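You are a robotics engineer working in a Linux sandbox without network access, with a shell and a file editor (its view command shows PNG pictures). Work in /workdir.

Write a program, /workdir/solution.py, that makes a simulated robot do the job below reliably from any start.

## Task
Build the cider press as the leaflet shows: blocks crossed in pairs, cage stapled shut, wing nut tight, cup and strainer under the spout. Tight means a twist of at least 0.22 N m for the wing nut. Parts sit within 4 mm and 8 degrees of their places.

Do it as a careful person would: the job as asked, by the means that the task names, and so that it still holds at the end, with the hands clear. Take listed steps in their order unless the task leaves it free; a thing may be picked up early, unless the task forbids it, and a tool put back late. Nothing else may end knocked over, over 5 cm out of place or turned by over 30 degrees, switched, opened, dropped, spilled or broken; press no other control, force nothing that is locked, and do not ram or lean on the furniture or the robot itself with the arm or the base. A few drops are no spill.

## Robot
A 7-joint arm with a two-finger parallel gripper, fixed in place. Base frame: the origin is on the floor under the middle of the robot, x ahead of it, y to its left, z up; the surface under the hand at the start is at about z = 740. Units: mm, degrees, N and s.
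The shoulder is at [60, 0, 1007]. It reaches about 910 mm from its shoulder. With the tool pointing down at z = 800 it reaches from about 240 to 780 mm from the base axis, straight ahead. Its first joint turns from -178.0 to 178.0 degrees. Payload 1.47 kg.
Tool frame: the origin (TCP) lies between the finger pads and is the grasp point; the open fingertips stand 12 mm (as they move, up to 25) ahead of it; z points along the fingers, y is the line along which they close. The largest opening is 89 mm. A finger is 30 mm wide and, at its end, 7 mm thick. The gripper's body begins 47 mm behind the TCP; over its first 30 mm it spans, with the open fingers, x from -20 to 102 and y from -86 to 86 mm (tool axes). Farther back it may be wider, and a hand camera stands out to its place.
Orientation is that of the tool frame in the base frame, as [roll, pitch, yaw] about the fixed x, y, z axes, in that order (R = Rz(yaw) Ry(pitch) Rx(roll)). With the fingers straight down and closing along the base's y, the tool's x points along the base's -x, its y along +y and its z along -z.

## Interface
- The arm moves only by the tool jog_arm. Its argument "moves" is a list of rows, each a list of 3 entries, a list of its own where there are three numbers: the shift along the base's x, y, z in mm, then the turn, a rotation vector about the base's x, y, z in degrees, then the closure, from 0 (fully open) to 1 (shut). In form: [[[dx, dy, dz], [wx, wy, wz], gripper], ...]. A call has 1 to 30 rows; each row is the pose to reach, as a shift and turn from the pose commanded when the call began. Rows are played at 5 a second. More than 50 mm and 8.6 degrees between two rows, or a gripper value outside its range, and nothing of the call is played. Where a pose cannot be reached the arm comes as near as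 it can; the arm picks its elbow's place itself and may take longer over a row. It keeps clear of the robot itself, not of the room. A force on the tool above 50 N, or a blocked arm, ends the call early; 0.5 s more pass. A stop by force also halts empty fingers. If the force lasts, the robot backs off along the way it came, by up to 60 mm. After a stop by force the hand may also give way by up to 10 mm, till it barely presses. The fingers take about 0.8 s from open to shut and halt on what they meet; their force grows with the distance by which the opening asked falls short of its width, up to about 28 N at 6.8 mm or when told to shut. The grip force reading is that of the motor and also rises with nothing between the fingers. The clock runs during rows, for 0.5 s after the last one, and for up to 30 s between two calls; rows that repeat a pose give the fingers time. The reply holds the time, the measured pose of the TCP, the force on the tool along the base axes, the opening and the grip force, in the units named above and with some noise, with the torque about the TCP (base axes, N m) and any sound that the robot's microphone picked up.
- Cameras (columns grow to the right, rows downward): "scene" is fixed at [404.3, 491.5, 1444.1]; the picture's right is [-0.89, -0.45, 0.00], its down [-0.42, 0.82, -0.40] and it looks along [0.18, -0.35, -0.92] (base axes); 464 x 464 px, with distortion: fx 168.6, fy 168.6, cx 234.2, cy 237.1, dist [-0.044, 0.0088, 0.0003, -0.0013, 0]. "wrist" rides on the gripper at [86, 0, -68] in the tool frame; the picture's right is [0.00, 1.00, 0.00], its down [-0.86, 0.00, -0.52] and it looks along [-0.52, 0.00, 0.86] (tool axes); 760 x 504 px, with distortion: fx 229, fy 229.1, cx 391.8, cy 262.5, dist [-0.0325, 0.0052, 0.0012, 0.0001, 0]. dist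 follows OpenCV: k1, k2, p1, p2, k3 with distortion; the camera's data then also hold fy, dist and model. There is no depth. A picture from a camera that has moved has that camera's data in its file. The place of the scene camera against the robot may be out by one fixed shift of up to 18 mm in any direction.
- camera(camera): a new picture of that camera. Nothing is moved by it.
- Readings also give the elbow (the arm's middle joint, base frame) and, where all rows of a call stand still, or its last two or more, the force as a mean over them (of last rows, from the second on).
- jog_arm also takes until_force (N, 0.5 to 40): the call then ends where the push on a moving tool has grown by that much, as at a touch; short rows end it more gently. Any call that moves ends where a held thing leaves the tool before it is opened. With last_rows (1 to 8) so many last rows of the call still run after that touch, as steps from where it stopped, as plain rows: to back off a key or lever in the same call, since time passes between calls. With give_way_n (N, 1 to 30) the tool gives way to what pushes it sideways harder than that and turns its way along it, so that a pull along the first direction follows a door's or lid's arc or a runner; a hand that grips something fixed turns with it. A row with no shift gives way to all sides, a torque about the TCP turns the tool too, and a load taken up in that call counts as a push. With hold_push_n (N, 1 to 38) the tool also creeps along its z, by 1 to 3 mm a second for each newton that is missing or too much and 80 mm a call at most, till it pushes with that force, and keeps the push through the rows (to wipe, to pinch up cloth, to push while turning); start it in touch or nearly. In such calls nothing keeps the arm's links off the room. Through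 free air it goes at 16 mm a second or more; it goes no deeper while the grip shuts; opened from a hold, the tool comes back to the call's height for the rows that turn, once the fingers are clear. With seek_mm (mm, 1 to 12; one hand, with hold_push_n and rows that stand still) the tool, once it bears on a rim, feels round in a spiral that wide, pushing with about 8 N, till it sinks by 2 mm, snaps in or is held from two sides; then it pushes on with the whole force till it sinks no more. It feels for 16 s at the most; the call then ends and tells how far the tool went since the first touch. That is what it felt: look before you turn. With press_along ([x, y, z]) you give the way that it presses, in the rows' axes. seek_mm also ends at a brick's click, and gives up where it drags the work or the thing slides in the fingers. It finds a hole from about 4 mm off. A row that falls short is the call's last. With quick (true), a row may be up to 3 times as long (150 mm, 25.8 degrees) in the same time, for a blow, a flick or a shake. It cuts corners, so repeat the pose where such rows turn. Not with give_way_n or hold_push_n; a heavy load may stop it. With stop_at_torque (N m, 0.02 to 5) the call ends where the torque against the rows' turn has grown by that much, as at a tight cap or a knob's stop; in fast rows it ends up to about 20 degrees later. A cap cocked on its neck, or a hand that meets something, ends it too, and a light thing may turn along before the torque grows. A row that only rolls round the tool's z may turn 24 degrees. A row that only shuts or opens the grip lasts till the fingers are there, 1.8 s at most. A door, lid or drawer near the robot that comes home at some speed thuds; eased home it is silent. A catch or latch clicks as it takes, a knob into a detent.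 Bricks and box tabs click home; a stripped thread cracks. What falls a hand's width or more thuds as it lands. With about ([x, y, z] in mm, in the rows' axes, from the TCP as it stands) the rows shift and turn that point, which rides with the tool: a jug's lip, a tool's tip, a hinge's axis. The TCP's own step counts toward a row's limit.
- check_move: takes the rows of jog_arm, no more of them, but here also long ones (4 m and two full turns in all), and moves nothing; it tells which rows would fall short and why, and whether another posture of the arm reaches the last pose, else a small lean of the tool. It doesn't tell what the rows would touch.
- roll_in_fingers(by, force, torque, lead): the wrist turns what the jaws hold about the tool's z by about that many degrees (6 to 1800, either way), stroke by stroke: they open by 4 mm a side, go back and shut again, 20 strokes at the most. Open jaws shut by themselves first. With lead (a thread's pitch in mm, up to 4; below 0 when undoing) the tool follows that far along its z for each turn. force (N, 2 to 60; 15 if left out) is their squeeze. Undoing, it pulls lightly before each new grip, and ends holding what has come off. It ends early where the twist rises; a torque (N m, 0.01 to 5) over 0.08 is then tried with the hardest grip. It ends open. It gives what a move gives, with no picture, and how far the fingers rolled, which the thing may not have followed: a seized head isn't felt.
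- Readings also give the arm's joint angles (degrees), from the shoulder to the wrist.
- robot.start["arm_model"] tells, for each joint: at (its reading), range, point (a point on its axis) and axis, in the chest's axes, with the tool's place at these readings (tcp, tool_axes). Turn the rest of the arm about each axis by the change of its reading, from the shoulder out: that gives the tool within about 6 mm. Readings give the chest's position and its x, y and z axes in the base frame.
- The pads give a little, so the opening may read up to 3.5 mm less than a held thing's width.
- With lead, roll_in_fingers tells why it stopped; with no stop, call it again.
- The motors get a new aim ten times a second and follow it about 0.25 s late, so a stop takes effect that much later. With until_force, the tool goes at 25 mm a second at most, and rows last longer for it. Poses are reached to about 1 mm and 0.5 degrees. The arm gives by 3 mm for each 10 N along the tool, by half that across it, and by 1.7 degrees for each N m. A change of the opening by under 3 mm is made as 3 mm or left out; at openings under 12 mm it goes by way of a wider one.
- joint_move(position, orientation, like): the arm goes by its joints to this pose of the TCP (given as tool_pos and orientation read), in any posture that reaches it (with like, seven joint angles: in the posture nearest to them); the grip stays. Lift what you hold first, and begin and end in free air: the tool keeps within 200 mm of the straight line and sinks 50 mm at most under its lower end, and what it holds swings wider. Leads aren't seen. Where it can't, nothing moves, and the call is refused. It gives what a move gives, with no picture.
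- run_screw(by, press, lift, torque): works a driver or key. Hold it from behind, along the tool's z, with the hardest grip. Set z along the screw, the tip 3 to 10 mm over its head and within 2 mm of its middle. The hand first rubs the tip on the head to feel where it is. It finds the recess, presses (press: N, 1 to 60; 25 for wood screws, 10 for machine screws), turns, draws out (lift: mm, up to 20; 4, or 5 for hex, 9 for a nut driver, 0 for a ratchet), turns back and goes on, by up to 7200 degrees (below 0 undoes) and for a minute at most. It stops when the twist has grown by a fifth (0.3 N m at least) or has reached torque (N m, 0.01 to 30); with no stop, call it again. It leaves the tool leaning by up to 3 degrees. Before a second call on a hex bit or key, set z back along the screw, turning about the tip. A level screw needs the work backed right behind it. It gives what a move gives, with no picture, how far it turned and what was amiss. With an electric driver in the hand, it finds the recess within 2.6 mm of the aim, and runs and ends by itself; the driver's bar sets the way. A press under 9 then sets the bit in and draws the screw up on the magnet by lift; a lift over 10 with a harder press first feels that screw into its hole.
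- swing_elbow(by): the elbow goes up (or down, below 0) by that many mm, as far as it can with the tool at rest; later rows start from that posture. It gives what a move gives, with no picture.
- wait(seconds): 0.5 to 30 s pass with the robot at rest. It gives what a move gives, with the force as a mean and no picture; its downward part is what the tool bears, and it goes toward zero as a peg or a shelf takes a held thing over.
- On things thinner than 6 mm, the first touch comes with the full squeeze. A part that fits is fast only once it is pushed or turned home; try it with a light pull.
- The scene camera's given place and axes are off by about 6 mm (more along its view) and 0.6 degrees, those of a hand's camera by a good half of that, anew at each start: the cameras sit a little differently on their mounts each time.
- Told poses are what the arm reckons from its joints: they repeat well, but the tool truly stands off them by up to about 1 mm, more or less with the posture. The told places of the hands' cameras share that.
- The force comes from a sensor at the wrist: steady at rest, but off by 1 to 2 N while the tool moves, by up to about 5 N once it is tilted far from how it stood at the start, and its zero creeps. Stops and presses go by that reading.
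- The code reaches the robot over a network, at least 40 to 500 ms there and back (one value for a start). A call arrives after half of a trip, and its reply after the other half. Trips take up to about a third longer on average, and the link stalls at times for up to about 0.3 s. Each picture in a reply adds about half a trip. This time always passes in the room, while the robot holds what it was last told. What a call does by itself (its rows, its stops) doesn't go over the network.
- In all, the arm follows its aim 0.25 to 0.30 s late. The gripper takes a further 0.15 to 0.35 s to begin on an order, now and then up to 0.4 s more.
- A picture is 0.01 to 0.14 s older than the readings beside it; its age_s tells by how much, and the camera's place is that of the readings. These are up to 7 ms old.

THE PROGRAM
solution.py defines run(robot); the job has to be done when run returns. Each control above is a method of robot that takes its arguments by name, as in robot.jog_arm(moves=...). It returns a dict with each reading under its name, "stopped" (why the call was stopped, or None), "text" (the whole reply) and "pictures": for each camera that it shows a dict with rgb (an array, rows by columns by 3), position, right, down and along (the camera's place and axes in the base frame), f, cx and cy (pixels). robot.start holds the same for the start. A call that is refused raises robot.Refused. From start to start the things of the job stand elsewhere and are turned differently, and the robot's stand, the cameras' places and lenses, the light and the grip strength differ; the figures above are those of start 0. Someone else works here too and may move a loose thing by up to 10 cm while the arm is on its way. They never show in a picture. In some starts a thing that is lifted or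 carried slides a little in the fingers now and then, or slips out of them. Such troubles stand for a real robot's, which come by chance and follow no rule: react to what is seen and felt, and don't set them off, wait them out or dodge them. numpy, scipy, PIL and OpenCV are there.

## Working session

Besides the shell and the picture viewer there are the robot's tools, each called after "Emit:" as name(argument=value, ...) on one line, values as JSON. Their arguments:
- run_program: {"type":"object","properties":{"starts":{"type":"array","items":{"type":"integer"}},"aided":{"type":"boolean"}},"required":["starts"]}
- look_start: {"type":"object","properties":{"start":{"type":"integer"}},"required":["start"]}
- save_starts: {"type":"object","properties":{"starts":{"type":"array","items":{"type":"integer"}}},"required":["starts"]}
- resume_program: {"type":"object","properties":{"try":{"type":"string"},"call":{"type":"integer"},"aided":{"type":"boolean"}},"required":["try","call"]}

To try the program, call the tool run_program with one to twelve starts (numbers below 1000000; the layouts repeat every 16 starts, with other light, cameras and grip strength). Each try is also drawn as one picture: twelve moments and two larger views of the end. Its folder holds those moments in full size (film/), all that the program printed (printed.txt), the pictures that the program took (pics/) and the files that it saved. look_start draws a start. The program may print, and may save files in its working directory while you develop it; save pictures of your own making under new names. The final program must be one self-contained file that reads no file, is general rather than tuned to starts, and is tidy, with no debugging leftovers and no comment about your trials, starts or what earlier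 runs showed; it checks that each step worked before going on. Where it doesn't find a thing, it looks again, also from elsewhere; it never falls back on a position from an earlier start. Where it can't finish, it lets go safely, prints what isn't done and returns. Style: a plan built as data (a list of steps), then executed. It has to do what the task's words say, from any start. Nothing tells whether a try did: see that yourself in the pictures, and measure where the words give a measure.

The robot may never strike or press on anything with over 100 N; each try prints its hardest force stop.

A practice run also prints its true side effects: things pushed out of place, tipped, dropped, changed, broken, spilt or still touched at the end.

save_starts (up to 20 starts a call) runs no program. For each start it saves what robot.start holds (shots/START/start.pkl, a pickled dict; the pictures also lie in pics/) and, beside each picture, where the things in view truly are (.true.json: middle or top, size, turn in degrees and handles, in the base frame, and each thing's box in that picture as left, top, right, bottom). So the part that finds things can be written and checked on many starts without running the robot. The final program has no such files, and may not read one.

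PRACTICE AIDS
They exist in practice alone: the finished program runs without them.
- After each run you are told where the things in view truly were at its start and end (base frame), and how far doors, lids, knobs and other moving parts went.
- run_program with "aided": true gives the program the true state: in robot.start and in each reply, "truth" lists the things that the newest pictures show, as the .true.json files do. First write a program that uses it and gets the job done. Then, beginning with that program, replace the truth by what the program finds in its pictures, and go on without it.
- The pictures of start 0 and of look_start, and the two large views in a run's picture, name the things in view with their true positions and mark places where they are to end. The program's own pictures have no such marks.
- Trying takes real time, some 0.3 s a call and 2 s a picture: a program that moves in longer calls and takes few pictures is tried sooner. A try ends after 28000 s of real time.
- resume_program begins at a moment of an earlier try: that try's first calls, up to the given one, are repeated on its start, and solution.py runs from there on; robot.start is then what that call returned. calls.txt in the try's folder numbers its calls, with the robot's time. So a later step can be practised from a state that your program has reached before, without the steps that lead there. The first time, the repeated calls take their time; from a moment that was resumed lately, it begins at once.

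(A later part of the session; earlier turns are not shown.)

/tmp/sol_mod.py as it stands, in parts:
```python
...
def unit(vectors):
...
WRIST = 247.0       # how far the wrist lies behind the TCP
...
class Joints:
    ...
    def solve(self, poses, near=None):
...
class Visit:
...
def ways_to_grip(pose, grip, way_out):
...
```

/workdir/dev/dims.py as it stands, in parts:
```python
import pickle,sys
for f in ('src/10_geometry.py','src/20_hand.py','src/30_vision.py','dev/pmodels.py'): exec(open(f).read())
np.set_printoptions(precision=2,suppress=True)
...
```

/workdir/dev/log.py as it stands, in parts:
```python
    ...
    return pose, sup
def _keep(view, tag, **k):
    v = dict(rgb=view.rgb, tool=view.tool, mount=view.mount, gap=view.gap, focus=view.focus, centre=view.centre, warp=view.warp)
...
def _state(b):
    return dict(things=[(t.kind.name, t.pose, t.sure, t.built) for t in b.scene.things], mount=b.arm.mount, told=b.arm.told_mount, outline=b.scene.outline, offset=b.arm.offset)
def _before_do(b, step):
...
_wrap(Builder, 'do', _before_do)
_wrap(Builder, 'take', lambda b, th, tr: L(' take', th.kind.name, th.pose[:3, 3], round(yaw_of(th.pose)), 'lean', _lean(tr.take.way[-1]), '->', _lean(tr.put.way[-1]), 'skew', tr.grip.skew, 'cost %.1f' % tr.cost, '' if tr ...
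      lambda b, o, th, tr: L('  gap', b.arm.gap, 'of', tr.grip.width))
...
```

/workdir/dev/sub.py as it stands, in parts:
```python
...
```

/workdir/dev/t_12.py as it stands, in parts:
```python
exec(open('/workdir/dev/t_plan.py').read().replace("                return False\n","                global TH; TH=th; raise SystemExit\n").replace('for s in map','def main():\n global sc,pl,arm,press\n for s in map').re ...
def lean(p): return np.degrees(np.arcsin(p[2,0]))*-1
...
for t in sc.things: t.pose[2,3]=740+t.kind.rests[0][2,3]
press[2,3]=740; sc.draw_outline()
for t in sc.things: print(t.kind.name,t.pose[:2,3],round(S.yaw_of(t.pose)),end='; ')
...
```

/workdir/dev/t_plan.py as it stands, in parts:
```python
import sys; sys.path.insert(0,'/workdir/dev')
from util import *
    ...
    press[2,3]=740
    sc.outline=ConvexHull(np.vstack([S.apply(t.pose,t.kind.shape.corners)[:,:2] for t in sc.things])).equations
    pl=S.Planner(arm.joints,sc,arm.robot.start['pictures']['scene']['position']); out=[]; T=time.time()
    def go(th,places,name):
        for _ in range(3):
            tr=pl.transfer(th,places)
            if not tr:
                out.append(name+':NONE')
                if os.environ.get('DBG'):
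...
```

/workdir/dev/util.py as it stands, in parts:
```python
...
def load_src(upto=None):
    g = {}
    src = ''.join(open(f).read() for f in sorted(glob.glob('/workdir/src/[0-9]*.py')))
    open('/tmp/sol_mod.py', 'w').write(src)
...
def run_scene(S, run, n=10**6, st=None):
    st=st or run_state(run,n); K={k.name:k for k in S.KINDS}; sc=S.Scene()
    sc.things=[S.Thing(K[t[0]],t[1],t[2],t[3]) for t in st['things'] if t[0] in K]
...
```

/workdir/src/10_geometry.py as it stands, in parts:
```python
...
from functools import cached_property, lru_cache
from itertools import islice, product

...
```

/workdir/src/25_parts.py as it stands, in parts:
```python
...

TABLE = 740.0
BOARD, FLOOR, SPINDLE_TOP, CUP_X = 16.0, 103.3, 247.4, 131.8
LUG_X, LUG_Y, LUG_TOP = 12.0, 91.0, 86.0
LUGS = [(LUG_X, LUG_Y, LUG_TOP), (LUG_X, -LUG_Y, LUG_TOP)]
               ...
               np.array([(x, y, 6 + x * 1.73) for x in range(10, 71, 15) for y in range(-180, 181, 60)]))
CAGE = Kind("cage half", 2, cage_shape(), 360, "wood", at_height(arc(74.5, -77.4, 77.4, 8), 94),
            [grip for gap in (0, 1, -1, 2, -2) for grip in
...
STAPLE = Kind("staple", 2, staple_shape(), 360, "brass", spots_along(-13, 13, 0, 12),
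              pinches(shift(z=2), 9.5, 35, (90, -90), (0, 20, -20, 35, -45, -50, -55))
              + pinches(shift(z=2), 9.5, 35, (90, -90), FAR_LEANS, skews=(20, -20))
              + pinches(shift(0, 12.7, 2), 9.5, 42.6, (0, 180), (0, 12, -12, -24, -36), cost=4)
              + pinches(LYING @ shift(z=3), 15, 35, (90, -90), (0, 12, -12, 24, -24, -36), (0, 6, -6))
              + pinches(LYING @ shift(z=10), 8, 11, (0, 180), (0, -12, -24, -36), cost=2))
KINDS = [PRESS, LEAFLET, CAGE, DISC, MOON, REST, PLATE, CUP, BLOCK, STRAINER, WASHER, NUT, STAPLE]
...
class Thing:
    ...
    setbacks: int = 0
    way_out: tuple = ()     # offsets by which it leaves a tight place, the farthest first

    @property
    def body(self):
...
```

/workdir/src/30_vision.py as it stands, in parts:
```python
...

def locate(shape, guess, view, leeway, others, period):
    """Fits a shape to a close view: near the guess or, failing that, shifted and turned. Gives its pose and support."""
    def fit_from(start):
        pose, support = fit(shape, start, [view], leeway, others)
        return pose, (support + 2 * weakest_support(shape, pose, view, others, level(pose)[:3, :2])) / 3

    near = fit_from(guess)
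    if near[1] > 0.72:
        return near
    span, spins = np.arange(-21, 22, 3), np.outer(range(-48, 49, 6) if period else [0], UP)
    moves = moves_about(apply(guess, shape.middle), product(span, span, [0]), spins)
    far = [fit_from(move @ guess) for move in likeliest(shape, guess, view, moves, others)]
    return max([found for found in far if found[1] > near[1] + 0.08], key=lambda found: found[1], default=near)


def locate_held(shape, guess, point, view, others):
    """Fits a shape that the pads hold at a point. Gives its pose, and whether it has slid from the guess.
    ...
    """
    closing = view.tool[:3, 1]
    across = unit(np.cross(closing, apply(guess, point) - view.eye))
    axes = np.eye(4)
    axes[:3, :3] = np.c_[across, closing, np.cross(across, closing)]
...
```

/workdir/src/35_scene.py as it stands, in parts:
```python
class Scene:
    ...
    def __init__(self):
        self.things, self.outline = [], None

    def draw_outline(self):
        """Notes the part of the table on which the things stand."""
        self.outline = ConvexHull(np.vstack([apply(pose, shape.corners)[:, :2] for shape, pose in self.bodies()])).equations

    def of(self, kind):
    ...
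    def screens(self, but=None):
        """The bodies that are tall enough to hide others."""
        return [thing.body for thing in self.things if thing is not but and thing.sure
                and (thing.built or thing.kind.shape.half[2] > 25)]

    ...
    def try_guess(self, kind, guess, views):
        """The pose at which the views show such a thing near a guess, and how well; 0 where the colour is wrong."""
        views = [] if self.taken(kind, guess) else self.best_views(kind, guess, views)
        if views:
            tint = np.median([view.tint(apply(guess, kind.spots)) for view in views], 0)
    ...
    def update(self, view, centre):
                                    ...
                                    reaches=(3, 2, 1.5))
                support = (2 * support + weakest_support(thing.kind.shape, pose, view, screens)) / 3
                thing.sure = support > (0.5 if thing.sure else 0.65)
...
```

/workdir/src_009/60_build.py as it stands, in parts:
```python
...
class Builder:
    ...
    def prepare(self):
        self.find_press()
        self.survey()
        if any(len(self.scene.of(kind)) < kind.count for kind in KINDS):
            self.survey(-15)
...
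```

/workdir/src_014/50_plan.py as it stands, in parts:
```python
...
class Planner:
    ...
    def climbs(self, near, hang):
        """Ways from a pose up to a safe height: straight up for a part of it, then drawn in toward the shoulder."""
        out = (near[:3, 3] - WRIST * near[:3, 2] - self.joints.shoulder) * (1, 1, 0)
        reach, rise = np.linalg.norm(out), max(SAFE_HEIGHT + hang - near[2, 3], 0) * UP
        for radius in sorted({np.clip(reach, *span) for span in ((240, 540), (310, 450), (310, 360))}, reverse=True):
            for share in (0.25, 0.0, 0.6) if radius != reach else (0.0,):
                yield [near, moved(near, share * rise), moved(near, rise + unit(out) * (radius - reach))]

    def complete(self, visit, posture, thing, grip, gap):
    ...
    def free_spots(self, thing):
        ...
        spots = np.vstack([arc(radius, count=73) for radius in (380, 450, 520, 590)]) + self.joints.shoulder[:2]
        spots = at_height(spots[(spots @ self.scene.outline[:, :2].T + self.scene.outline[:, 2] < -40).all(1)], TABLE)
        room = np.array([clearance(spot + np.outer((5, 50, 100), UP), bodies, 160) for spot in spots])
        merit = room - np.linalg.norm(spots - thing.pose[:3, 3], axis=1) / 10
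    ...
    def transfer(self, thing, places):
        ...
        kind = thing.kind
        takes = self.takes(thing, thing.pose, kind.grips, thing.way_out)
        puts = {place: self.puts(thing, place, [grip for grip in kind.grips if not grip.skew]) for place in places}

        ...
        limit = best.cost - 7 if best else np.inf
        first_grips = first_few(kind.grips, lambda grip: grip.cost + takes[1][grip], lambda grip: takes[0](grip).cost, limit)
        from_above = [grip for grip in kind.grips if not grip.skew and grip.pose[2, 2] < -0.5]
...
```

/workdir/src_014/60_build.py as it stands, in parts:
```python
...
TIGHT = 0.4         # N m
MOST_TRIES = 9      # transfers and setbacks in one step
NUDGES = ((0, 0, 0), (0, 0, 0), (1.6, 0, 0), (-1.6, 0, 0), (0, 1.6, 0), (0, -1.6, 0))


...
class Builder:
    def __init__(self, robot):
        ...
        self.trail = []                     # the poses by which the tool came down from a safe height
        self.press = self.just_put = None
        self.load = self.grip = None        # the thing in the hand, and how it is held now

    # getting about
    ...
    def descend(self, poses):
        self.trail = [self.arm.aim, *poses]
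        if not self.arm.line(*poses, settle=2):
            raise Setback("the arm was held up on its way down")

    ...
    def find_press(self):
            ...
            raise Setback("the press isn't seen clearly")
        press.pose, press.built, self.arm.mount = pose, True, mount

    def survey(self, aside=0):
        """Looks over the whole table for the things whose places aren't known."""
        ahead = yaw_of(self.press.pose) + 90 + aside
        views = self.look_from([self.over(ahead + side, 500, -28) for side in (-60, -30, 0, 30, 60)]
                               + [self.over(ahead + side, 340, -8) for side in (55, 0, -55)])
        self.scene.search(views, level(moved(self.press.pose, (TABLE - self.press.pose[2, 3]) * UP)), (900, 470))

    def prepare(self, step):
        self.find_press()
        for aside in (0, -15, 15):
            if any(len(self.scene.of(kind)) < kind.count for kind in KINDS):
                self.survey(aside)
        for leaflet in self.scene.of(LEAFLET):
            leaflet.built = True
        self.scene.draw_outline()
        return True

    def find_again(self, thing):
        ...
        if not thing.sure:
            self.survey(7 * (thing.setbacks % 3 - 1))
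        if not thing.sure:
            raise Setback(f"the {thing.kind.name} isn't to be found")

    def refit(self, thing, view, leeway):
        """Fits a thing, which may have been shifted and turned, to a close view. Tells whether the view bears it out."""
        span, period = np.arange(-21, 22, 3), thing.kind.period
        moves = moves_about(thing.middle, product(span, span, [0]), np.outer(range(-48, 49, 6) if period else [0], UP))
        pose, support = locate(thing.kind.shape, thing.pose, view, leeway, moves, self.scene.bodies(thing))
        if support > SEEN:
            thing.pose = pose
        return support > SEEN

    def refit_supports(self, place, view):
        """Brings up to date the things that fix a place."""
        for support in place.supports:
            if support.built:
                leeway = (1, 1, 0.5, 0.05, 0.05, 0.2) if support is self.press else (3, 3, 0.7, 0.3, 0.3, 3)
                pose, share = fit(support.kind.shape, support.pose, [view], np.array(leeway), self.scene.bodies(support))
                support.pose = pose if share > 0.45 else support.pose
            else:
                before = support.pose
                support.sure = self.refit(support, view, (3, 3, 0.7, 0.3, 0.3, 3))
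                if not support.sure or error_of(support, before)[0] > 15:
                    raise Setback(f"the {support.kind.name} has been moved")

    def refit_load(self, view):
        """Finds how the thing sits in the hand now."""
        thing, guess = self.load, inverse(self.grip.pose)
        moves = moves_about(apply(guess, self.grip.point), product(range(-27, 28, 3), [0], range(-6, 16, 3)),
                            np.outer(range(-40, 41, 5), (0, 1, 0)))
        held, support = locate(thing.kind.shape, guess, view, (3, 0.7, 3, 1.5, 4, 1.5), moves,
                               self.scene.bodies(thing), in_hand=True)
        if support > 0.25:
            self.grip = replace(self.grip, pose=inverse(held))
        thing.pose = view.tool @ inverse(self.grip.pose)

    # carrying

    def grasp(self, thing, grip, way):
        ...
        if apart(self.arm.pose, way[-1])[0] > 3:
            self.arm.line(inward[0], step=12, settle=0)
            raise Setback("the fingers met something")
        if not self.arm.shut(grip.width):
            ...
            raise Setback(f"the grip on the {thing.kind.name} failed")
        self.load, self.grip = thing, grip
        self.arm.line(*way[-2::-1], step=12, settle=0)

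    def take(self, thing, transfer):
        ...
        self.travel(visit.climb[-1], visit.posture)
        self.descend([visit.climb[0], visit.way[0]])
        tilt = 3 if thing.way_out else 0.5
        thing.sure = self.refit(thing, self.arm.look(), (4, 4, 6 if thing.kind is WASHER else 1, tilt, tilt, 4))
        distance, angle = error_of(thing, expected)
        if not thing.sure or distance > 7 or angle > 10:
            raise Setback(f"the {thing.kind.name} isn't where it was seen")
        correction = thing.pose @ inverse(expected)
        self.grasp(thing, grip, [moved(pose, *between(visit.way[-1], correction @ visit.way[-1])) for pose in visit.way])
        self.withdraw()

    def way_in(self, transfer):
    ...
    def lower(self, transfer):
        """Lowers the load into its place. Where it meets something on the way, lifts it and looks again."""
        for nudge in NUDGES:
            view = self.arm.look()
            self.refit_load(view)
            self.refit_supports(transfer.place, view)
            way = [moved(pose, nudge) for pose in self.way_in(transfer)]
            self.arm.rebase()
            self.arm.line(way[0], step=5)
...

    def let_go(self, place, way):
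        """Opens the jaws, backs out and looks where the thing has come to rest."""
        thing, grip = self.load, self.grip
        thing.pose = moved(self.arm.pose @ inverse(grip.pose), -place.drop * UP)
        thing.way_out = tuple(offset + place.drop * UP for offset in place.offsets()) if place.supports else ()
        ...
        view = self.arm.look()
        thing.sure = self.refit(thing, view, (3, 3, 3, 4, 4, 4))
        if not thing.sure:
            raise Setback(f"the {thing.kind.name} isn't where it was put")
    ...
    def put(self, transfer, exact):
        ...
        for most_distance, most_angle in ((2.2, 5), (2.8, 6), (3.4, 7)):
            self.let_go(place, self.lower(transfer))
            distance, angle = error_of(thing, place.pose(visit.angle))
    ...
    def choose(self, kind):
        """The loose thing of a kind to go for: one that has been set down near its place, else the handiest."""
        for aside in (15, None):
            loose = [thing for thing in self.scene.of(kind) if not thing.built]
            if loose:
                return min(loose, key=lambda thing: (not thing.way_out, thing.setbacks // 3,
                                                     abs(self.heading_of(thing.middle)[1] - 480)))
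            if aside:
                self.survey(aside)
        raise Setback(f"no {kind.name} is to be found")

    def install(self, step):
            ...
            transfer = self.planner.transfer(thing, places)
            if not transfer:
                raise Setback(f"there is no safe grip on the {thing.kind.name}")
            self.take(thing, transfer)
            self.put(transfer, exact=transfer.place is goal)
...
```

```bash
cd /workdir
cat > /tmp/e.py <<'EOF'
import sys; sys.path.insert(0,'/workdir/dev')
from sub import sub
P='src/25_parts.py'
sub(P,'''TABLE = 740.0
''','''TABLE = 740.0
TABLE_TOP = np.array([(-660, -230), (740, 470)])    # its corners, in the press's frame
''')
sub(P,'''CAGE = Kind("cage half"''','''WALL = Kind("wall", 1, Shape().box(-900, 900, 480, 600, -50, 900, edges=False), 360, "pale", np.zeros((0, 3)))
CAGE = Kind("cage half"''')
sub(P,'''              + pinches(shift(0, 12.7, 2), 9.5, 42.6, (0, 180), (0, 12, -12, -24, -36), cost=4)
              + pinches(LYING @ shift(z=3), 15, 35, (90, -90), (0, 12, -12, 24, -24, -36), (0, 6, -6))
              + pinches(LYING @ shift(z=10), 8, 11, (0, 180), (0, -12, -24, -36), cost=2))''',
'''              + pinches(shift(0, 12.7, 2), 9.5, 42.6, (0, 180), (0, 12, -12), cost=6)
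              + pinches(LYING @ shift(z=3), 15, 35, (90, -90), (0, 12, -12, -24, -36), (0, 6, -6))
              + pinches(LYING @ shift(z=3), 15, 35, (90, -90), (24,), (0, 6, -6), cost=2)
              + pinches(LYING @ shift(z=10), 8, 11, (0, 180), (0, -12, -24, -36), cost=8))''')
sub(P,'''    way_out: tuple = ()     # offsets by which it leaves a tight place, the farthest first
''','''    way_out: tuple = ()     # offsets by which it leaves a tight place, the farthest first
    failed: tuple = ()      # the grips that have gone wrong on it
''')
C='src/35_scene.py'
sub(C,'''        self.things, self.outline = [], None

    def draw_outline(self):
        """Notes the part of the table on which the things stand."""
        self.outline = ConvexHull(np.vstack([apply(pose, shape.corners)[:, :2] for shape, pose in self.bodies()])).equations
''','''        self.things, self.frame = [], None

    def on_table(self, points, margin=0.0):
        """Which points lie over the table, that far inside its edges."""
        local = apply(inverse(self.frame), points)[..., :2]
        return ((local > TABLE_TOP[0] + margin) & (local < TABLE_TOP[1] - margin)).all(-1)
''')
sub(C,'''thing is not but and thing.sure
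                and (thing.built''','''thing is not but and thing.sure and thing.kind is not WALL
                and (thing.built''')
sub(C,'''        views = [] if self.taken(kind, guess) else self.best_views(kind, guess, views)
''','''        free = not self.taken(kind, guess) and (kind is PRESS or self.on_table(guess[:3, 3]))
        views = self.best_views(kind, guess, views) if free else []
''')
sub(C,"weakest_support(thing.kind.shape, pose, view, screens)) / 3","weakest_support(thing.kind.shape, pose, view, screens, np.eye(3, 2))) / 3")
sub('src/30_vision.py',"level(pose)[:3, :2])) / 3","np.eye(3, 2))) / 3")
L='src/50_plan.py'
sub(L,'''        spots = at_height(spots[(spots @ self.scene.outline[:, :2].T + self.scene.outline[:, 2] < -40).all(1)], TABLE)
''','''        spots = at_height(spots, TABLE)
        spots = spots[self.scene.on_table(spots, 110)]
''')
sub(L,'''        takes = self.takes(thing, thing.pose, kind.grips, thing.way_out)
''','''        grips = [grip for grip in kind.grips if grip not in thing.failed]
        takes = self.takes(thing, thing.pose, grips, thing.way_out)
''')
sub(L,"first_grips = first_few(kind.grips, lambda","first_grips = first_few(grips, lambda")
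B='src/60_build.py'
sub(B,'''MOST_TRIES = 9      # transfers and setbacks in one step
NUDGES = ((0, 0, 0), (0, 0, 0), (1.6, 0, 0), (-1.6, 0, 0), (0, 1.6, 0), (0, -1.6, 0))
''','''MOST_TRIES = 14     # transfers and setbacks in one step
NUDGES = ((0, 0), (0, 0), (2, 0), (-2, 0), (0, 1.6), (0, -1.6), (4, 0), (-4, 0))    # across and along the closing line
''')
sub(B,'''        self.load = self.grip = None        # the thing in the hand, and how it is held now
''','''        self.load = None                    # the thing in the hand
        self.anchor = self.grip = None      # how it has been held since it last slid, and what the last look made of that
''')
sub(B,'''        self.trail = [self.arm.aim, *poses]
        if not self.arm.line(*poses, settle=2):
            raise''','''        """Goes down by these poses; the last 70 mm slowly, and no farther than to a touch."""
        self.trail = [self.arm.aim, *poses]
        path = [pose for leg in zip(self.trail, poses) for pose in steps_to(*leg, 5, 1)]
        fast, slow = path[:-14][::-7][::-1], path[-14:] + path[-1:]
        if not (self.arm.follow(fast) and self.arm.follow(slow, until_force=10)):
            raise''')
sub(B,'''        press.pose, press.built, self.arm.mount = pose, True, mount
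''','''        press.pose, press.built, self.arm.mount = pose, True, mount
        self.scene.frame = level(moved(pose, (TABLE - pose[2, 3]) * UP))
        self.scene.things.append(Thing(WALL, self.scene.frame, built=True))
''')
sub(B,'''        self.scene.search(views, level(moved(self.press.pose, (TABLE - self.press.pose[2, 3]) * UP)), (900, 470))
''','''        self.scene.search(views, self.scene.frame @ shift(*TABLE_TOP.mean(0)), np.ptp(TABLE_TOP, axis=0) / 2 + 40)
''')
sub(B,"        self.scene.draw_outline()\n","")
s=open('/workdir/'+B).read()
a=s.index('    def refit(self'); b=s.index('    # carrying')
s=s[:a]+'''    def refit(self, thing, view, leeway):
        """Fits a thing, which may have been shifted and turned, to a close view. Tells whether the view bears it out."""
        pose, support = locate(thing.kind.shape, thing.pose, view, leeway, self.scene.bodies(thing), thing.kind.period)
        if support > SEEN:
            thing.pose = pose
        return support > SEEN

    def refit_supports(self, place, view):
        """Brings up to date the things that fix a place."""
        for support in place.supports:
            leeway = (1, 1, 0.5, 0.05, 0.05, 0.2) if support is self.press else (3, 3, 0.7, 0.3, 0.3, 3)
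            pose, share = fit(support.kind.shape, support.pose, [view], leeway, self.scene.bodies(support))
            support.pose = pose if share > 0.45 else support.pose

    def refit_load(self, view):
        """Finds how the thing sits in the hand now."""
        thing, anchor = self.load, self.anchor
        thing.pose, slid = locate_held(thing.kind.shape, view.tool @ inverse(anchor.pose), anchor.point, view,
                                       self.scene.bodies(thing))
        self.grip = replace(anchor, pose=inverse(thing.pose) @ view.tool)
        if slid:
            self.anchor = self.grip

    def refit_released(self, thing, goal, view, may_catch):
        """Fits a thing that has been let go: as it would settle at its goal or, if it may have caught, as it was held."""
        shape, others = thing.kind.shape, self.scene.bodies(thing)
        by, spin = between(goal @ shift(*shape.middle), thing.pose @ shift(*shape.middle))
        settled = spun(moved(goal, by * (1, 1, 0)), spin[2], apply(goal, shape.middle) + by)
        pose, support = locate(shape, settled, view, (3, 3, 0.5, 0.3, 0.3, 4), others, thing.kind.period)
        if may_catch and support < 0.72:
            caught, merit = locate(shape, thing.pose, view, (3, 3, 3, 4, 4, 4), others, thing.kind.period)
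            pose, support = (caught, merit) if merit > support + 0.12 else (pose, support)
        thing.pose, thing.sure = pose if support > SEEN else settled, support > SEEN

'''+s[b:]
open('/workdir/'+B,'w').write(s)
sub(B,'''            self.arm.line(inward[0], step=12, settle=0)
            raise Setback("the fingers met something")''','''            self.arm.line(inward[0], step=12, settle=0)
            raise Setback("the fingers met something")''')
sub(B,"        self.load, self.grip = thing, grip\n","        self.load, self.anchor, self.grip = thing, grip, grip\n")
sub(B,'''        self.descend([visit.climb[0], visit.way[0]])
        tilt = 3 if thing.way_out else 0.5
        thing.sure = self.refit(thing, self.arm.look(), (4, 4, 6 if thing.kind is WASHER else 1, tilt, tilt, 4))
        distance, angle = error_of(thing, expected)
        if not thing.sure or distance > 7 or angle > 10:
            raise Setback(f"the {thing.kind.name} isn't where it was seen")
        correction = thing.pose @ inverse(expected)
        self.grasp(thing, grip, [moved(pose, *between(visit.way[-1], correction @ visit.way[-1])) for pose in visit.way])
        self.withdraw()
''','''        thing.failed += (grip,)
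        self.descend([visit.climb[0], visit.way[0]])
        thing.sure = self.refit(thing, self.arm.look(), (4, 4, 6 if thing.kind is WASHER else 1, 0.5, 0.5, 4))
        distance, angle = error_of(thing, expected)
        if not thing.sure or distance > 7 or angle > 10:
            thing.failed = thing.failed[:-1] if thing.sure else thing.failed
            raise Setback(f"the {thing.kind.name} isn't where it was seen")
        correction = thing.pose @ inverse(expected)
        self.grasp(thing, grip, [moved(pose, *between(visit.way[-1], correction @ visit.way[-1])) for pose in visit.way])
        thing.failed = ()
        self.withdraw()
''')
sub(B,'''        for nudge in NUDGES:
            view = self.arm.look()''','''        for across, along in NUDGES:
            view = self.arm.look()''')
sub(B,'''            way = [moved(pose, nudge) for pose in self.way_in(transfer)]
''','''            closing = view.tool[:3, 1]
            way = [moved(pose, along * closing + across * np.cross(closing, UP)) for pose in self.way_in(transfer)]
''')
sub(B,'''    def let_go(self, place, way):
        """Opens the jaws, backs out and looks where the thing has come to rest."""
        thing, grip = self.load, self.grip
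''','''    def let_go(self, transfer, way):
        """Opens the jaws, backs out and looks where the thing has come to rest."""
        thing, grip, place = self.load, self.grip, transfer.place
''')
sub(B,"        thing.sure = self.refit(thing, view, (3, 3, 3, 4, 4, 4))\n","        self.refit_released(thing, place.pose(transfer.put.angle), view, bool(place.supports))\n")
sub(B,"self.let_go(place, self.lower(transfer))","self.let_go(transfer, self.lower(transfer))")
sub(B,'''            if not transfer:
                raise Setback(f"there is no safe''','''            if not transfer:
                thing.failed = ()
                raise Setback(f"there is no safe''')
sub(B,'''        for aside in (15, None):
            loose = [thing for thing in self.scene.of(kind) if not thing.built]
            if loose:
                return min(loose, key=lambda thing: (not thing.way_out, thing.setbacks // 3,
                                                     abs(self.heading_of(thing.middle)[1] - 480)))
            if aside:
                self.survey(aside)
        raise Setback(f"no {kind.name} is to be found")
''','''        if all(thing.built for thing in self.scene.of(kind)):
            self.survey()
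        loose = [thing for thing in self.scene.of(kind) if not thing.built]
        if not loose:
            raise Setback(f"no {kind.name} is to be found")
        return min(loose, key=lambda thing: (not thing.way_out, thing.setbacks // 3,
                                             abs(self.heading_of(thing.middle)[1] - 480)))
''')
sub(B,'''    def survey(self, aside=0):
        """Looks over the whole table for the things whose places aren't known."""
        ahead = yaw_of(self.press.pose) + 90 + aside
''','''    def survey(self):
        """Looks over the whole table for the things whose places aren't known, each time from elsewhere."""
        ahead = yaw_of(self.press.pose) + 90 + next(self.asides)
''')
sub(B,'''        for aside in (0, -15, 15):
            if any(len(self.scene.of(kind)) < kind.count for kind in KINDS):
                self.survey(aside)
''','''        for _ in range(3):
            if any(len(self.scene.of(kind)) < kind.count for kind in KINDS):
                self.survey()
''')
sub(B,"            self.survey(7 * (thing.setbacks % 3 - 1))\n","            self.survey()\n")
sub(B,"        self.press = self.just_put = None\n","        self.asides = cycle((0, -15, 15, -7, 7, -22, 22))\n        self.press = self.just_put = None\n")
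sub('src/10_geometry.py',"from itertools import islice, product","from itertools import cycle, islice, product")
G='dev/log.py'
s=open('/workdir/'+G).read()
a=s.index('def locate('); b=s.index('def _keep')
s=s[:a]+'''def locate(shape, guess, view, leeway, others, period):
    pose, sup = _locate(shape, guess, view, leeway, others, period)
    d, r = between(guess, pose); nm = _names.get(id(shape))
    L('   locate', nm, d, r, 'sup %.2f' % sup)
    _draw(view, shape, pose, others, str(nm))
    if sup < 0.6 or np.linalg.norm(d) > 4: _keep(view, 'loc', name=nm, guess=guess, pose=pose)
    return pose, sup
_locate_held = locate_held
def locate_held(shape, guess, point, view, others):
    pose, slid = _locate_held(shape, guess, point, view, others)
    nm = _names.get(id(shape)); R = view.tool[:3, :3].T
    L('   held', nm, R @ (apply(pose, point) - apply(guess, point)), R @ between(guess, pose)[1], 'SLID' if slid else '')
    _draw(view, shape, pose, others, 'held_' + str(nm))
    if slid: _keep(view, 'held', name=nm, guess=guess, pose=pose, point=point)
    return pose, slid
'''+s[b:]
s=s.replace("outline=b.scene.outline","frame=b.scene.frame").replace("'skew', tr.grip.skew,","'skew', tr.grip.skew, 'w', tr.grip.width,")
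open('/workdir/'+G,'w').write(s)
sub('dev/util.py',"K={k.name:k for k in S.KINDS}; sc=S.Scene()","K={k.name:k for k in S.KINDS+[S.WALL]}; sc=S.Scene(); sc.frame=st.get('frame',st['things'][0][1])")
sub('dev/t_plan.py',"    sc.outline=ConvexHull(np.vstack([S.apply(t.pose,t.kind.shape.corners)[:,:2] for t in sc.things])).equations\n","    sc.frame=press; sc.things.append(S.Thing(S.WALL,press,built=True))\n")
sub('dev/t_12.py',"sc.draw_outline()","sc.frame=press; sc.things.append(S.Thing(S.WALL,press,built=True))")
EOF
python3 /tmp/e.py && dev/build.sh dev/log.py && python3 -m pyflakes solution.py 2>/dev/null | head; ls /tmp/scene_*.pkl /tmp/cal_*.pkl | wc -l; dev/par.sh dev/t_plan.py
```

```text
1894 solution.py
24
0 15s draindi:2(41) moon1:3(12) moon2:3(-12) block1:1(12) block2:1(-12) block3:1(-12) block4:1(-12) block5:2(-24) block6:2(-24) cage1:4(0) cage2:3(0) rest:8(-50) staple1:1(-0) rest*:0(20) rest:5(-55) staple2:0(-12) pressur:0(-0) washer:0(-0) wingnut:0(-0) cup:0(12) straine:0(12)
1 17s draindi:2(41) moon1:3(12) moon2:5(24) block1:1(-12) block2:1(-12) block3:1(12) block4:1(12) block5:1(-12) block6:1(-12) cage1:3(-0) cage2:4(-0) rest*:0(-0) rest:5(-55) staple1:1(-0) rest*:0(-0) rest:5(-55) staple2:1(12) pressur:0(-12) washer:0(-0) wingnut:2(-12) cup*:2(24) cup:0(12) straine:0(12)
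2 20s draindi:2(41) moon1:3(12) moon2*:8(-36,-42) moon2:3(-12) block1:1(12) block2:1(12) block3:1(12) block4:1(-12) block5:1(-12) block6:1(-12) cage1:3(-0) cage2:4(0) rest:11(-50) staple1:0(12) rest*:0(20) rest:6(-55) staple2:0(-12) pressur:0(-0) washer:0(-0) wingnut:0(0) cup*:9(-48) cup:0(12) straine:0(12)
3 8s draindi:2(41) moon1:3(12) moon2*:0(0) moon2:3(12) block1:1(-12) block2:1(12) block3:1(-12) block4:2(-12) block5:2(-12) block6:1(-12) cage1:3(-0) cage2:3(0) rest*:0(0) rest:5(-55) staple1:1(-0) rest:7(-50) staple2:0(-0) pressur:0(-0) washer:0(0) wingnut:0(0) cup:0(12) straine:0(12)
4 9s draindi:2(41) moon1:3(12) moon2:3(-12) block1:1(12) block2:1(12) block3:1(-12) block4:1(-12) block5:1(-12) block6:4(-36) cage1:3(0) cage2*:0(-0) cage2:3(-0) rest:7(-50) staple1:1(12) rest:6(-55) staple2:0(-12) pressur:0(0) washer:0(-0) wingnut:0(-0) cup:2(12) straine:0(12)
5 23s draindi:2(41) moon1:4(12) moon2:3(12) block1:1(12) block2:1(12) block3:1(-12) block4:1(12) block5:1(12) block6:1(-12) cage1:3(-0) cage2*:4(24) cage2:3(-0) rest:6(-45) staple1:3(-36) rest*:6(-36,20) rest:4(-50) staple2:5(-36) pressur:0(0) washer:0(-12) wingnut*:3(-36) wingnut:0(-0) cup:0(12) straine:2(35)
7 21s draindi:2(41) moon1:3(12) moon2*:10(-48,42) moon2:3(12) block1:1(-12) block2:1(12) block3:1(12) block4:2(12) block5:1(-12) block6:1(-12) cage1:3(-0) cage2:3(0) rest:6(-55) staple1:1(-0) rest*:0(-0) rest:5(-55) staple2:0(-0) pressur:0(-0) washer:0(0) wingnut:0(-0) cup*:2(35) cup:0(12) straine:0(12)
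9 15s draindi:2(41) moon1:3(12) moon2:3(-12) block1:1(12) block2:1(12) block3:1(12) block4:1(12) block5:1(-12) block6*:7(-48,25) block6:1(-12) cage1:4(0) cage2:3(-0) rest:6(-50) staple1:1(12) rest*:0(0) rest:4(-55) staple2:0(-12) pressur:1(-24) washer:0(0) wingnut:2(-12) cup:0(12) straine:0(12)
10 21s draindi:2(41) moon1:3(12) moon2:3(12) block1:1(12) block2:1(12) block3:1(-12) block4:1(-12) block5*:7(-36,-42) block5:1(12) block6:2(-24) cage1:3(-0) cage2:3(0) rest:10(-55) staple1:1(-0) rest*:0(0) rest:7(-55) staple2:0(-0) pressur:0(0) washer:0(-0) wingnut:0(-0) cup*:6(-48) cup:0(12) straine:7(35)
12 16s draindi:2(41) moon1:3(12) moon2:3(-24) block1:1(-12) block2:1(12) block3:1(-12) block4:2(-12) block5:1(-12) block6:2(-24) cage1:3(0) cage2*:9(-24) cage2:3(-0) rest:4(-50) staple1:2(-36) rest:NONE staple2:NONE pressur:2(-36) washer:0(-0) wingnut:0(0) cup:0(12) straine:0(12)
13 18s draindi:2(41) moon1:3(12) moon2:6(-12) block1:1(12) block2:1(12) block3:1(-12) block4:1(-12) block5*:7(-48,-25) block5:1(-12) block6*:7(-48,-25) block6:1(-12) cage1:4(-0) cage2:9(-24) rest:6(-55) staple1:1(0) rest*:0(0) rest:5(-55) staple2:0(0) pressur:0(-0) washer:0(-0) wingnut:0(0) cup:7(12) straine:0(12)
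14 24s draindi:2(41) moon1:3(12) moon2:3(12) block1:1(12) block2:1(12) block3:1(12) block4:1(12) block5:1(-12) block6:1(-12) cage1:3(0) cage2:3(0) rest*:0(-20) rest:5(-55) staple1:1(-0) rest:6(-50) staple2:1(12) pressur:0(0) washer:0(-12) wingnut:0(0) cup*:7(-48) cup:0(12) straine:0(12)
```

```bash
cd /workdir && cat > dev/t_12.py <<'EOF'
import sys; sys.path.insert(0,'/workdir/dev')
from util import *
S=load_src(); np.set_printoptions(precision=0,suppress=True,linewidth=160)
K={k.name:k for k in S.KINDS}
def lean(p): return np.degrees(np.arcsin(p[2,0]))*-1
s=12
arm,views,press=survey_views(S,s)
sc=S.Scene(); sc.things=[S.Thing(K[n],p,built=n in('press','leaflet')) for n,p in pickle.load(open(f'/tmp/scene_{s}.pkl','rb'))]
for t in sc.things: t.pose[2,3]=740+t.kind.rests[0][2,3]
press[2,3]=740; sc.frame=press; sc.things.append(S.Thing(S.WALL,press,built=True))
for t in sc.things: print(t.kind.name,S.apply(S.inverse(press),t.pose[:3,3])[:2],round(S.yaw_of(S.inverse(press)@t.pose)),end='; ')
print('\nshoulder',S.apply(S.inverse(press),arm.joints.shoulder))
pl=S.Planner(arm.joints,sc,arm.robot.start['pictures']['scene']['position'])
for st in S.PLAN[1:int(sys.argv[1])]:
    th=[t for t in sc.of(st.kind) if not t.built][0]; th.pose=press@st.pose; th.built=True
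th=max(sc.of(S.STAPLE),key=lambda t:t.pose[1,3]); print('\n',S.apply(S.inverse(press),th.middle))
bodies=sc.bodies(th)
for g in S.STAPLE.grips:
  for way in S.ways_to_grip(th.pose,g,()):
    q,ok=arm.joints.solve([way[-1]])
    if ok[0]:
        hc=[pl.hand_cost(p,g.opening,bodies) for p in way]; ac=pl.arm_cost(q,bodies)
        print(round(S.yaw_of(g.pose)),round(lean(g.pose)),g.skew,g.width,q[0],np.array(hc),round(ac,1),pl.complete(S.Visit(way,0,0),q[0],th,g,g.opening).cost) if hc[-1]<np.inf else 0
print(pl.free_spots(th))
EOF
python3 dev/t_12.py 12
```

```text
press [-0.  0.] 0; leaflet [396. 232.] 91; cage half [-75. 187.] -13; cage half [160.  40.] 21; drain disc [-199.  -17.] 0; half-moon board [-441.  202.] 31; half-moon board [-270. -174.] 90; staple rest [409. 120.] 90; pressure plate [634. -50.] 0; cup [349.  19.] 165; block [-516. -157.] 145; block [-561.  -45.] 132; block [-370.   67.] 134; block [-171.  218.] 82; block [-584.  112.] 136; block [-389.   -9.] 175; strainer [ 281. -129.] 0; washer [ 456. -193.] 0; wing nut [ 168. -187.] 106; staple [ 401. -100.] -52; staple [ 73. 147.] -77; wall [-0.  0.] 0; 
shoulder [ -67. -516.  266.]

 [ 85. 150.   6.]
90 20 0 35 [27. 71.  0. 37. 17. 82. 55.] [0. 4.] 2.1 inf
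-90 -20 0 35 [  27.   71.    0.   37.   17.   82. -125.] [0. 4.] 2.2 inf
180 0 0 42.6 [ 32.  57.  -0.  64.   0.  59. -26.] [0. 0.] inf inf
180 -12 0 42.6 [ 31.  48.   0.  83.   9.  38. -33.] [0. 2.] inf inf
[array([238., 489., 740.]), array([150., 512., 740.]), array([ 60., 590., 740.]), array([355., 511., 740.])]
```

View /workdir/shots/12/pics/000_scene.png

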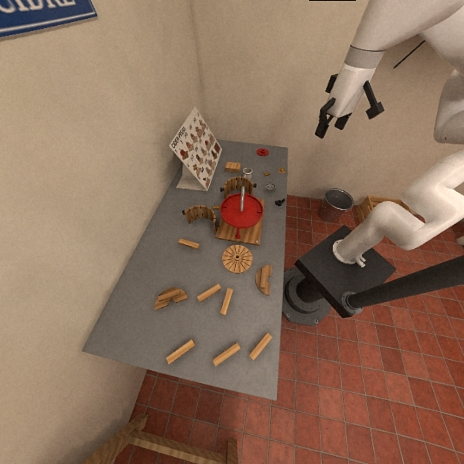

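```bash
cd /workdir && python3 - <<'EOF'
import sys; sys.path.insert(0,'dev')
from sub import sub
sub('src/50_plan.py','''        out = (near[:3, 3] - WRIST * near[:3, 2] - self.joints.shoulder) * (1, 1, 0)
        reach, rise = np.linalg.norm(out), max(SAFE_HEIGHT + hang - near[2, 3], 0) * UP
        for radius in sorted({np.clip(reach, *span) for span in ((240, 540), (310, 450), (310, 360))}, reverse=True):
            for share in (0.25, 0.0, 0.6) if radius != reach else (0.0,):
                yield [near, moved(near, share * rise), moved(near, rise + unit(out) * (radius - reach))]
''','''        wrist, rise = near[:3, 3] - WRIST * near[:3, 2] - self.joints.shoulder, max(SAFE_HEIGHT + hang - near[2, 3], 0) * UP
        out, reach = unit(wrist * (1, 1, 0)), np.linalg.norm(wrist[:2])
        radii = sorted({np.clip(reach, *span) for span in ((240, 540), (310, 450), (310, 360))}, reverse=True)
        if reach > 600:     # no farther in than keeps the arm's stretch the same
            radii.append(np.sqrt(wrist @ wrist - (wrist + rise)[2] ** 2))
        for radius in radii:
            for share in (0.25, 0.0, 0.6) if radius != reach else (0.0,):
                yield [near, moved(near, share * rise), moved(near, rise + out * (radius - reach))]
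''')
EOF
python3 dev/t_12.py 12 | tail -5; python3 dev/t_12.py 10 | tail -12;  python3 dev/t_12.py 1 | tail -12
```

```text
90 20 0 35 [27. 71.  0. 37. 17. 82. 55.] [0. 4.] 2.1 inf
-90 -20 0 35 [  27.   71.    0.   37.   17.   82. -125.] [0. 4.] 2.2 inf
180 0 0 42.6 [ 32.  57.  -0.  64.   0.  59. -26.] [0. 0.] inf inf
180 -12 0 42.6 [ 31.  48.   0.  83.   9.  38. -33.] [0. 2.] inf inf
[array([238., 489., 740.]), array([150., 512., 740.]), array([ 60., 590., 740.]), array([355., 511., 740.])]
press [-0.  0.] 0; leaflet [396. 232.] 91; cage half [-75. 187.] -13; cage half [160.  40.] 21; drain disc [-199.  -17.] 0; half-moon board [-441.  202.] 31; half-moon board [-270. -174.] 90; staple rest [409. 120.] 90; pressure plate [634. -50.] 0; cup [349.  19.] 165; block [-516. -157.] 145; block [-561.  -45.] 132; block [-370.   67.] 134; block [-171.  218.] 82; block [-584.  112.] 136; block [-389.   -9.] 175; strainer [ 281. -129.] 0; washer [ 456. -193.] 0; wing nut [ 168. -187.] 106; staple [ 401. -100.] -52; staple [ 73. 147.] -77; wall [-0.  0.] 0; 
shoulder [ -67. -516.  266.]

 [ 85. 150.   6.]
[array([238., 489., 740.]), array([150., 512., 740.]), array([ 60., 590., 740.]), array([355., 511., 740.])]
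press [-0.  0.] 0; leaflet [396. 232.] 91; cage half [-75. 187.] -13; cage half [160.  40.] 21; drain disc [-199.  -17.] 0; half-moon board [-441.  202.] 31; half-moon board [-270. -174.] 90; staple rest [409. 120.] 90; pressure plate [634. -50.] 0; cup [349.  19.] 165; block [-516. -157.] 145; block [-561.  -45.] 132; block [-370.   67.] 134; block [-171.  218.] 82; block [-584.  112.] 136; block [-389.   -9.] 175; strainer [ 281. -129.] 0; washer [ 456. -193.] 0; wing nut [ 168. -187.] 106; staple [ 401. -100.] -52; staple [ 73. 147.] -77; wall [-0.  0.] 0; 
shoulder [ -67. -516.  266.]

 [ 85. 150.   6.]
[array([106., 518., 740.]), array([641., 102., 740.])]
```

```bash
cd /workdir && cat >> dev/t_12.py <<'EOF'
for yaw,ln in ((90,20),(90,10),(90,15),(90,0),(-90,-20),(-90,-10),(-90,0)):
  for skew in (0,20,-20,35,-35):
    g=S.pinches(S.shift(z=2),9.5,35,(yaw,),(ln,),skews=(skew,))[0]
    way=S.ways_to_grip(th.pose,g,())[0]; q,ok=arm.joints.solve([way[-1]]); hc=[pl.hand_cost(p,g.opening,bodies) for p in way]
    if not ok[0] or max(hc)==np.inf: continue
    print(yaw,ln,skew,'tool z',10*press[:3,:3].T@way[-1][:3,2],'x',10*press[:3,:3].T@way[-1][:3,0],q[0],np.array(hc),pl.arm_cost(q,bodies),pl.complete(S.Visit(way,0,0),q[0],th,g,g.opening).cost)
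    if skew==0 and ln==20:
        climb=list(pl.climbs(way[0],25))[-2]
        poses=[p for leg in zip(climb,climb[1:]) for p in S.steps_to(*leg,45,90)]
        qs,ok=arm.joints.solve(poses,[q[0]]*len(poses)); print(ok,qs[:,3],[round(pl.hand_cost(p,g.opening,bodies),1) for p in poses],[round(pl.arm_cost(x[None],bodies),1) for x in qs])
EOF
python3 dev/t_12.py 12 | tail -n +9
```

```text
[array([238., 489., 740.]), array([150., 512., 740.]), array([ 60., 590., 740.]), array([355., 511., 740.])]
90 20 0 tool z [-3. -1. -9.] x [ 9.  2. -3.] [27. 71.  0. 37. 17. 82. 55.] [0. 4.] 2.0608523674416146 inf
[ True  True  True  True  True  True False False] [34. 41. 44. 45. 43. 38. 34. 34.] [0.0, 0.0, 0.0, 0.0, 0.0, 0.0, 0.0, 0.0] [np.float64(2.5), np.float64(0.8), np.float64(0.4), np.float64(0.3), np.float64(0.5), np.float64(1.4), np.float64(2.6), np.float64(2.6)]
90 10 0 tool z [ -2.  -0. -10.] x [10.  2. -2.] [30. 61.  0. 56. 10. 68. 58.] [0. 4.] 0.8217843925428286 4.623412575940677
90 10 35 tool z [ -1.  -1. -10.] x [ 7.  7. -2.] [31. 69.  0. 40.  5. 80. 27.] [0. 2.] 3.025650848741183 inf
90 15 0 tool z [ -3.  -1. -10.] x [ 9.  2. -3.] [29. 65.  0. 48. 14. 75. 56.] [0. 4.] 0.811849318232947 inf
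-90 -20 0 tool z [-3. -1. -9.] x [-9. -2.  3.] [  27.   71.    0.   37.   17.   82. -125.] [0. 4.] 2.1809053103027334 inf
-90 -10 0 tool z [ -2.  -0. -10.] x [-10.  -2.   2.] [  30.   61.    0.   56.   10.   68. -122.] [1. 4.] 0.9031301011825789 4.647012401056316
```

```bash
cd /workdir && python3 - <<'EOF'
import sys; sys.path.insert(0,'dev')
from sub import sub
sub('src/50_plan.py',"radii.append(np.sqrt(wrist @ wrist - (wrist + rise)[2] ** 2))","radii.append(np.sqrt(wrist @ wrist - (wrist + rise)[2] ** 2) - 20)")
sub('src/50_plan.py',"# no farther in than keeps the arm's stretch the same","# hardly farther in than keeps the arm's stretch the same")
sub('src/25_parts.py',"(0, 20, -20, 35, -45, -50, -55))","(0, 10, -10, 20, -20, 35, -35, -45, -50, -55))")
EOF
python3 dev/t_12.py 12 | tail -n +5 | cut -c1-140 | head -8; OMP_NUM_THREADS=1 python3 dev/t_plan.py 12; dev/build.sh dev/log.py; rm -rf src_016; cp -r src src_016
```

```text
90 10 0 35 [30. 61.  0. 56. 10. 68. 58.] [0. 4.] 0.8 4.52809700536608
90 20 0 35 [27. 71.  0. 37. 17. 82. 55.] [0. 4.] 2.1 6.988533196025312
-90 -10 0 35 [  30.   61.    0.   56.   10.   68. -122.] [1. 4.] 0.9 4.5804729031267275
-90 -20 0 35 [  27.   71.    0.   37.   17.   82. -125.] [0. 4.] 2.2 7.073453265113122
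180 0 0 42.6 [ 32.  57.  -0.  64.   0.  59. -26.] [0. 0.] inf inf
180 -12 0 42.6 [ 31.  48.   0.  83.   9.  38. -33.] [0. 2.] inf inf
[array([238., 489., 740.]), array([150., 512., 740.]), array([ 60., 590., 740.]), array([355., 511., 740.])]
90 20 0 tool z [-3. -1. -9.] x [ 9.  2. -3.] [27. 71.  0. 37. 17. 82. 55.] [0. 4.] 2.0608523674416146 6.988533196025312
12 32s draindi:2(41) moon1:3(12) moon2:3(-24) block1:1(-12) block2:1(12) block3:1(-12) block4:2(-12) block5:1(-12) block6:2(-24) cage1:3(0) cage2*:9(-24) cage2:3(-0) rest:4(-50) staple1:2(-36) rest*:5(10) rest:3(-50) staple2:1(-36) pressur:2(-36) washer:0(-0) wingnut:0(0) cup:0(12) straine:0(12)
1897 solution.py
```

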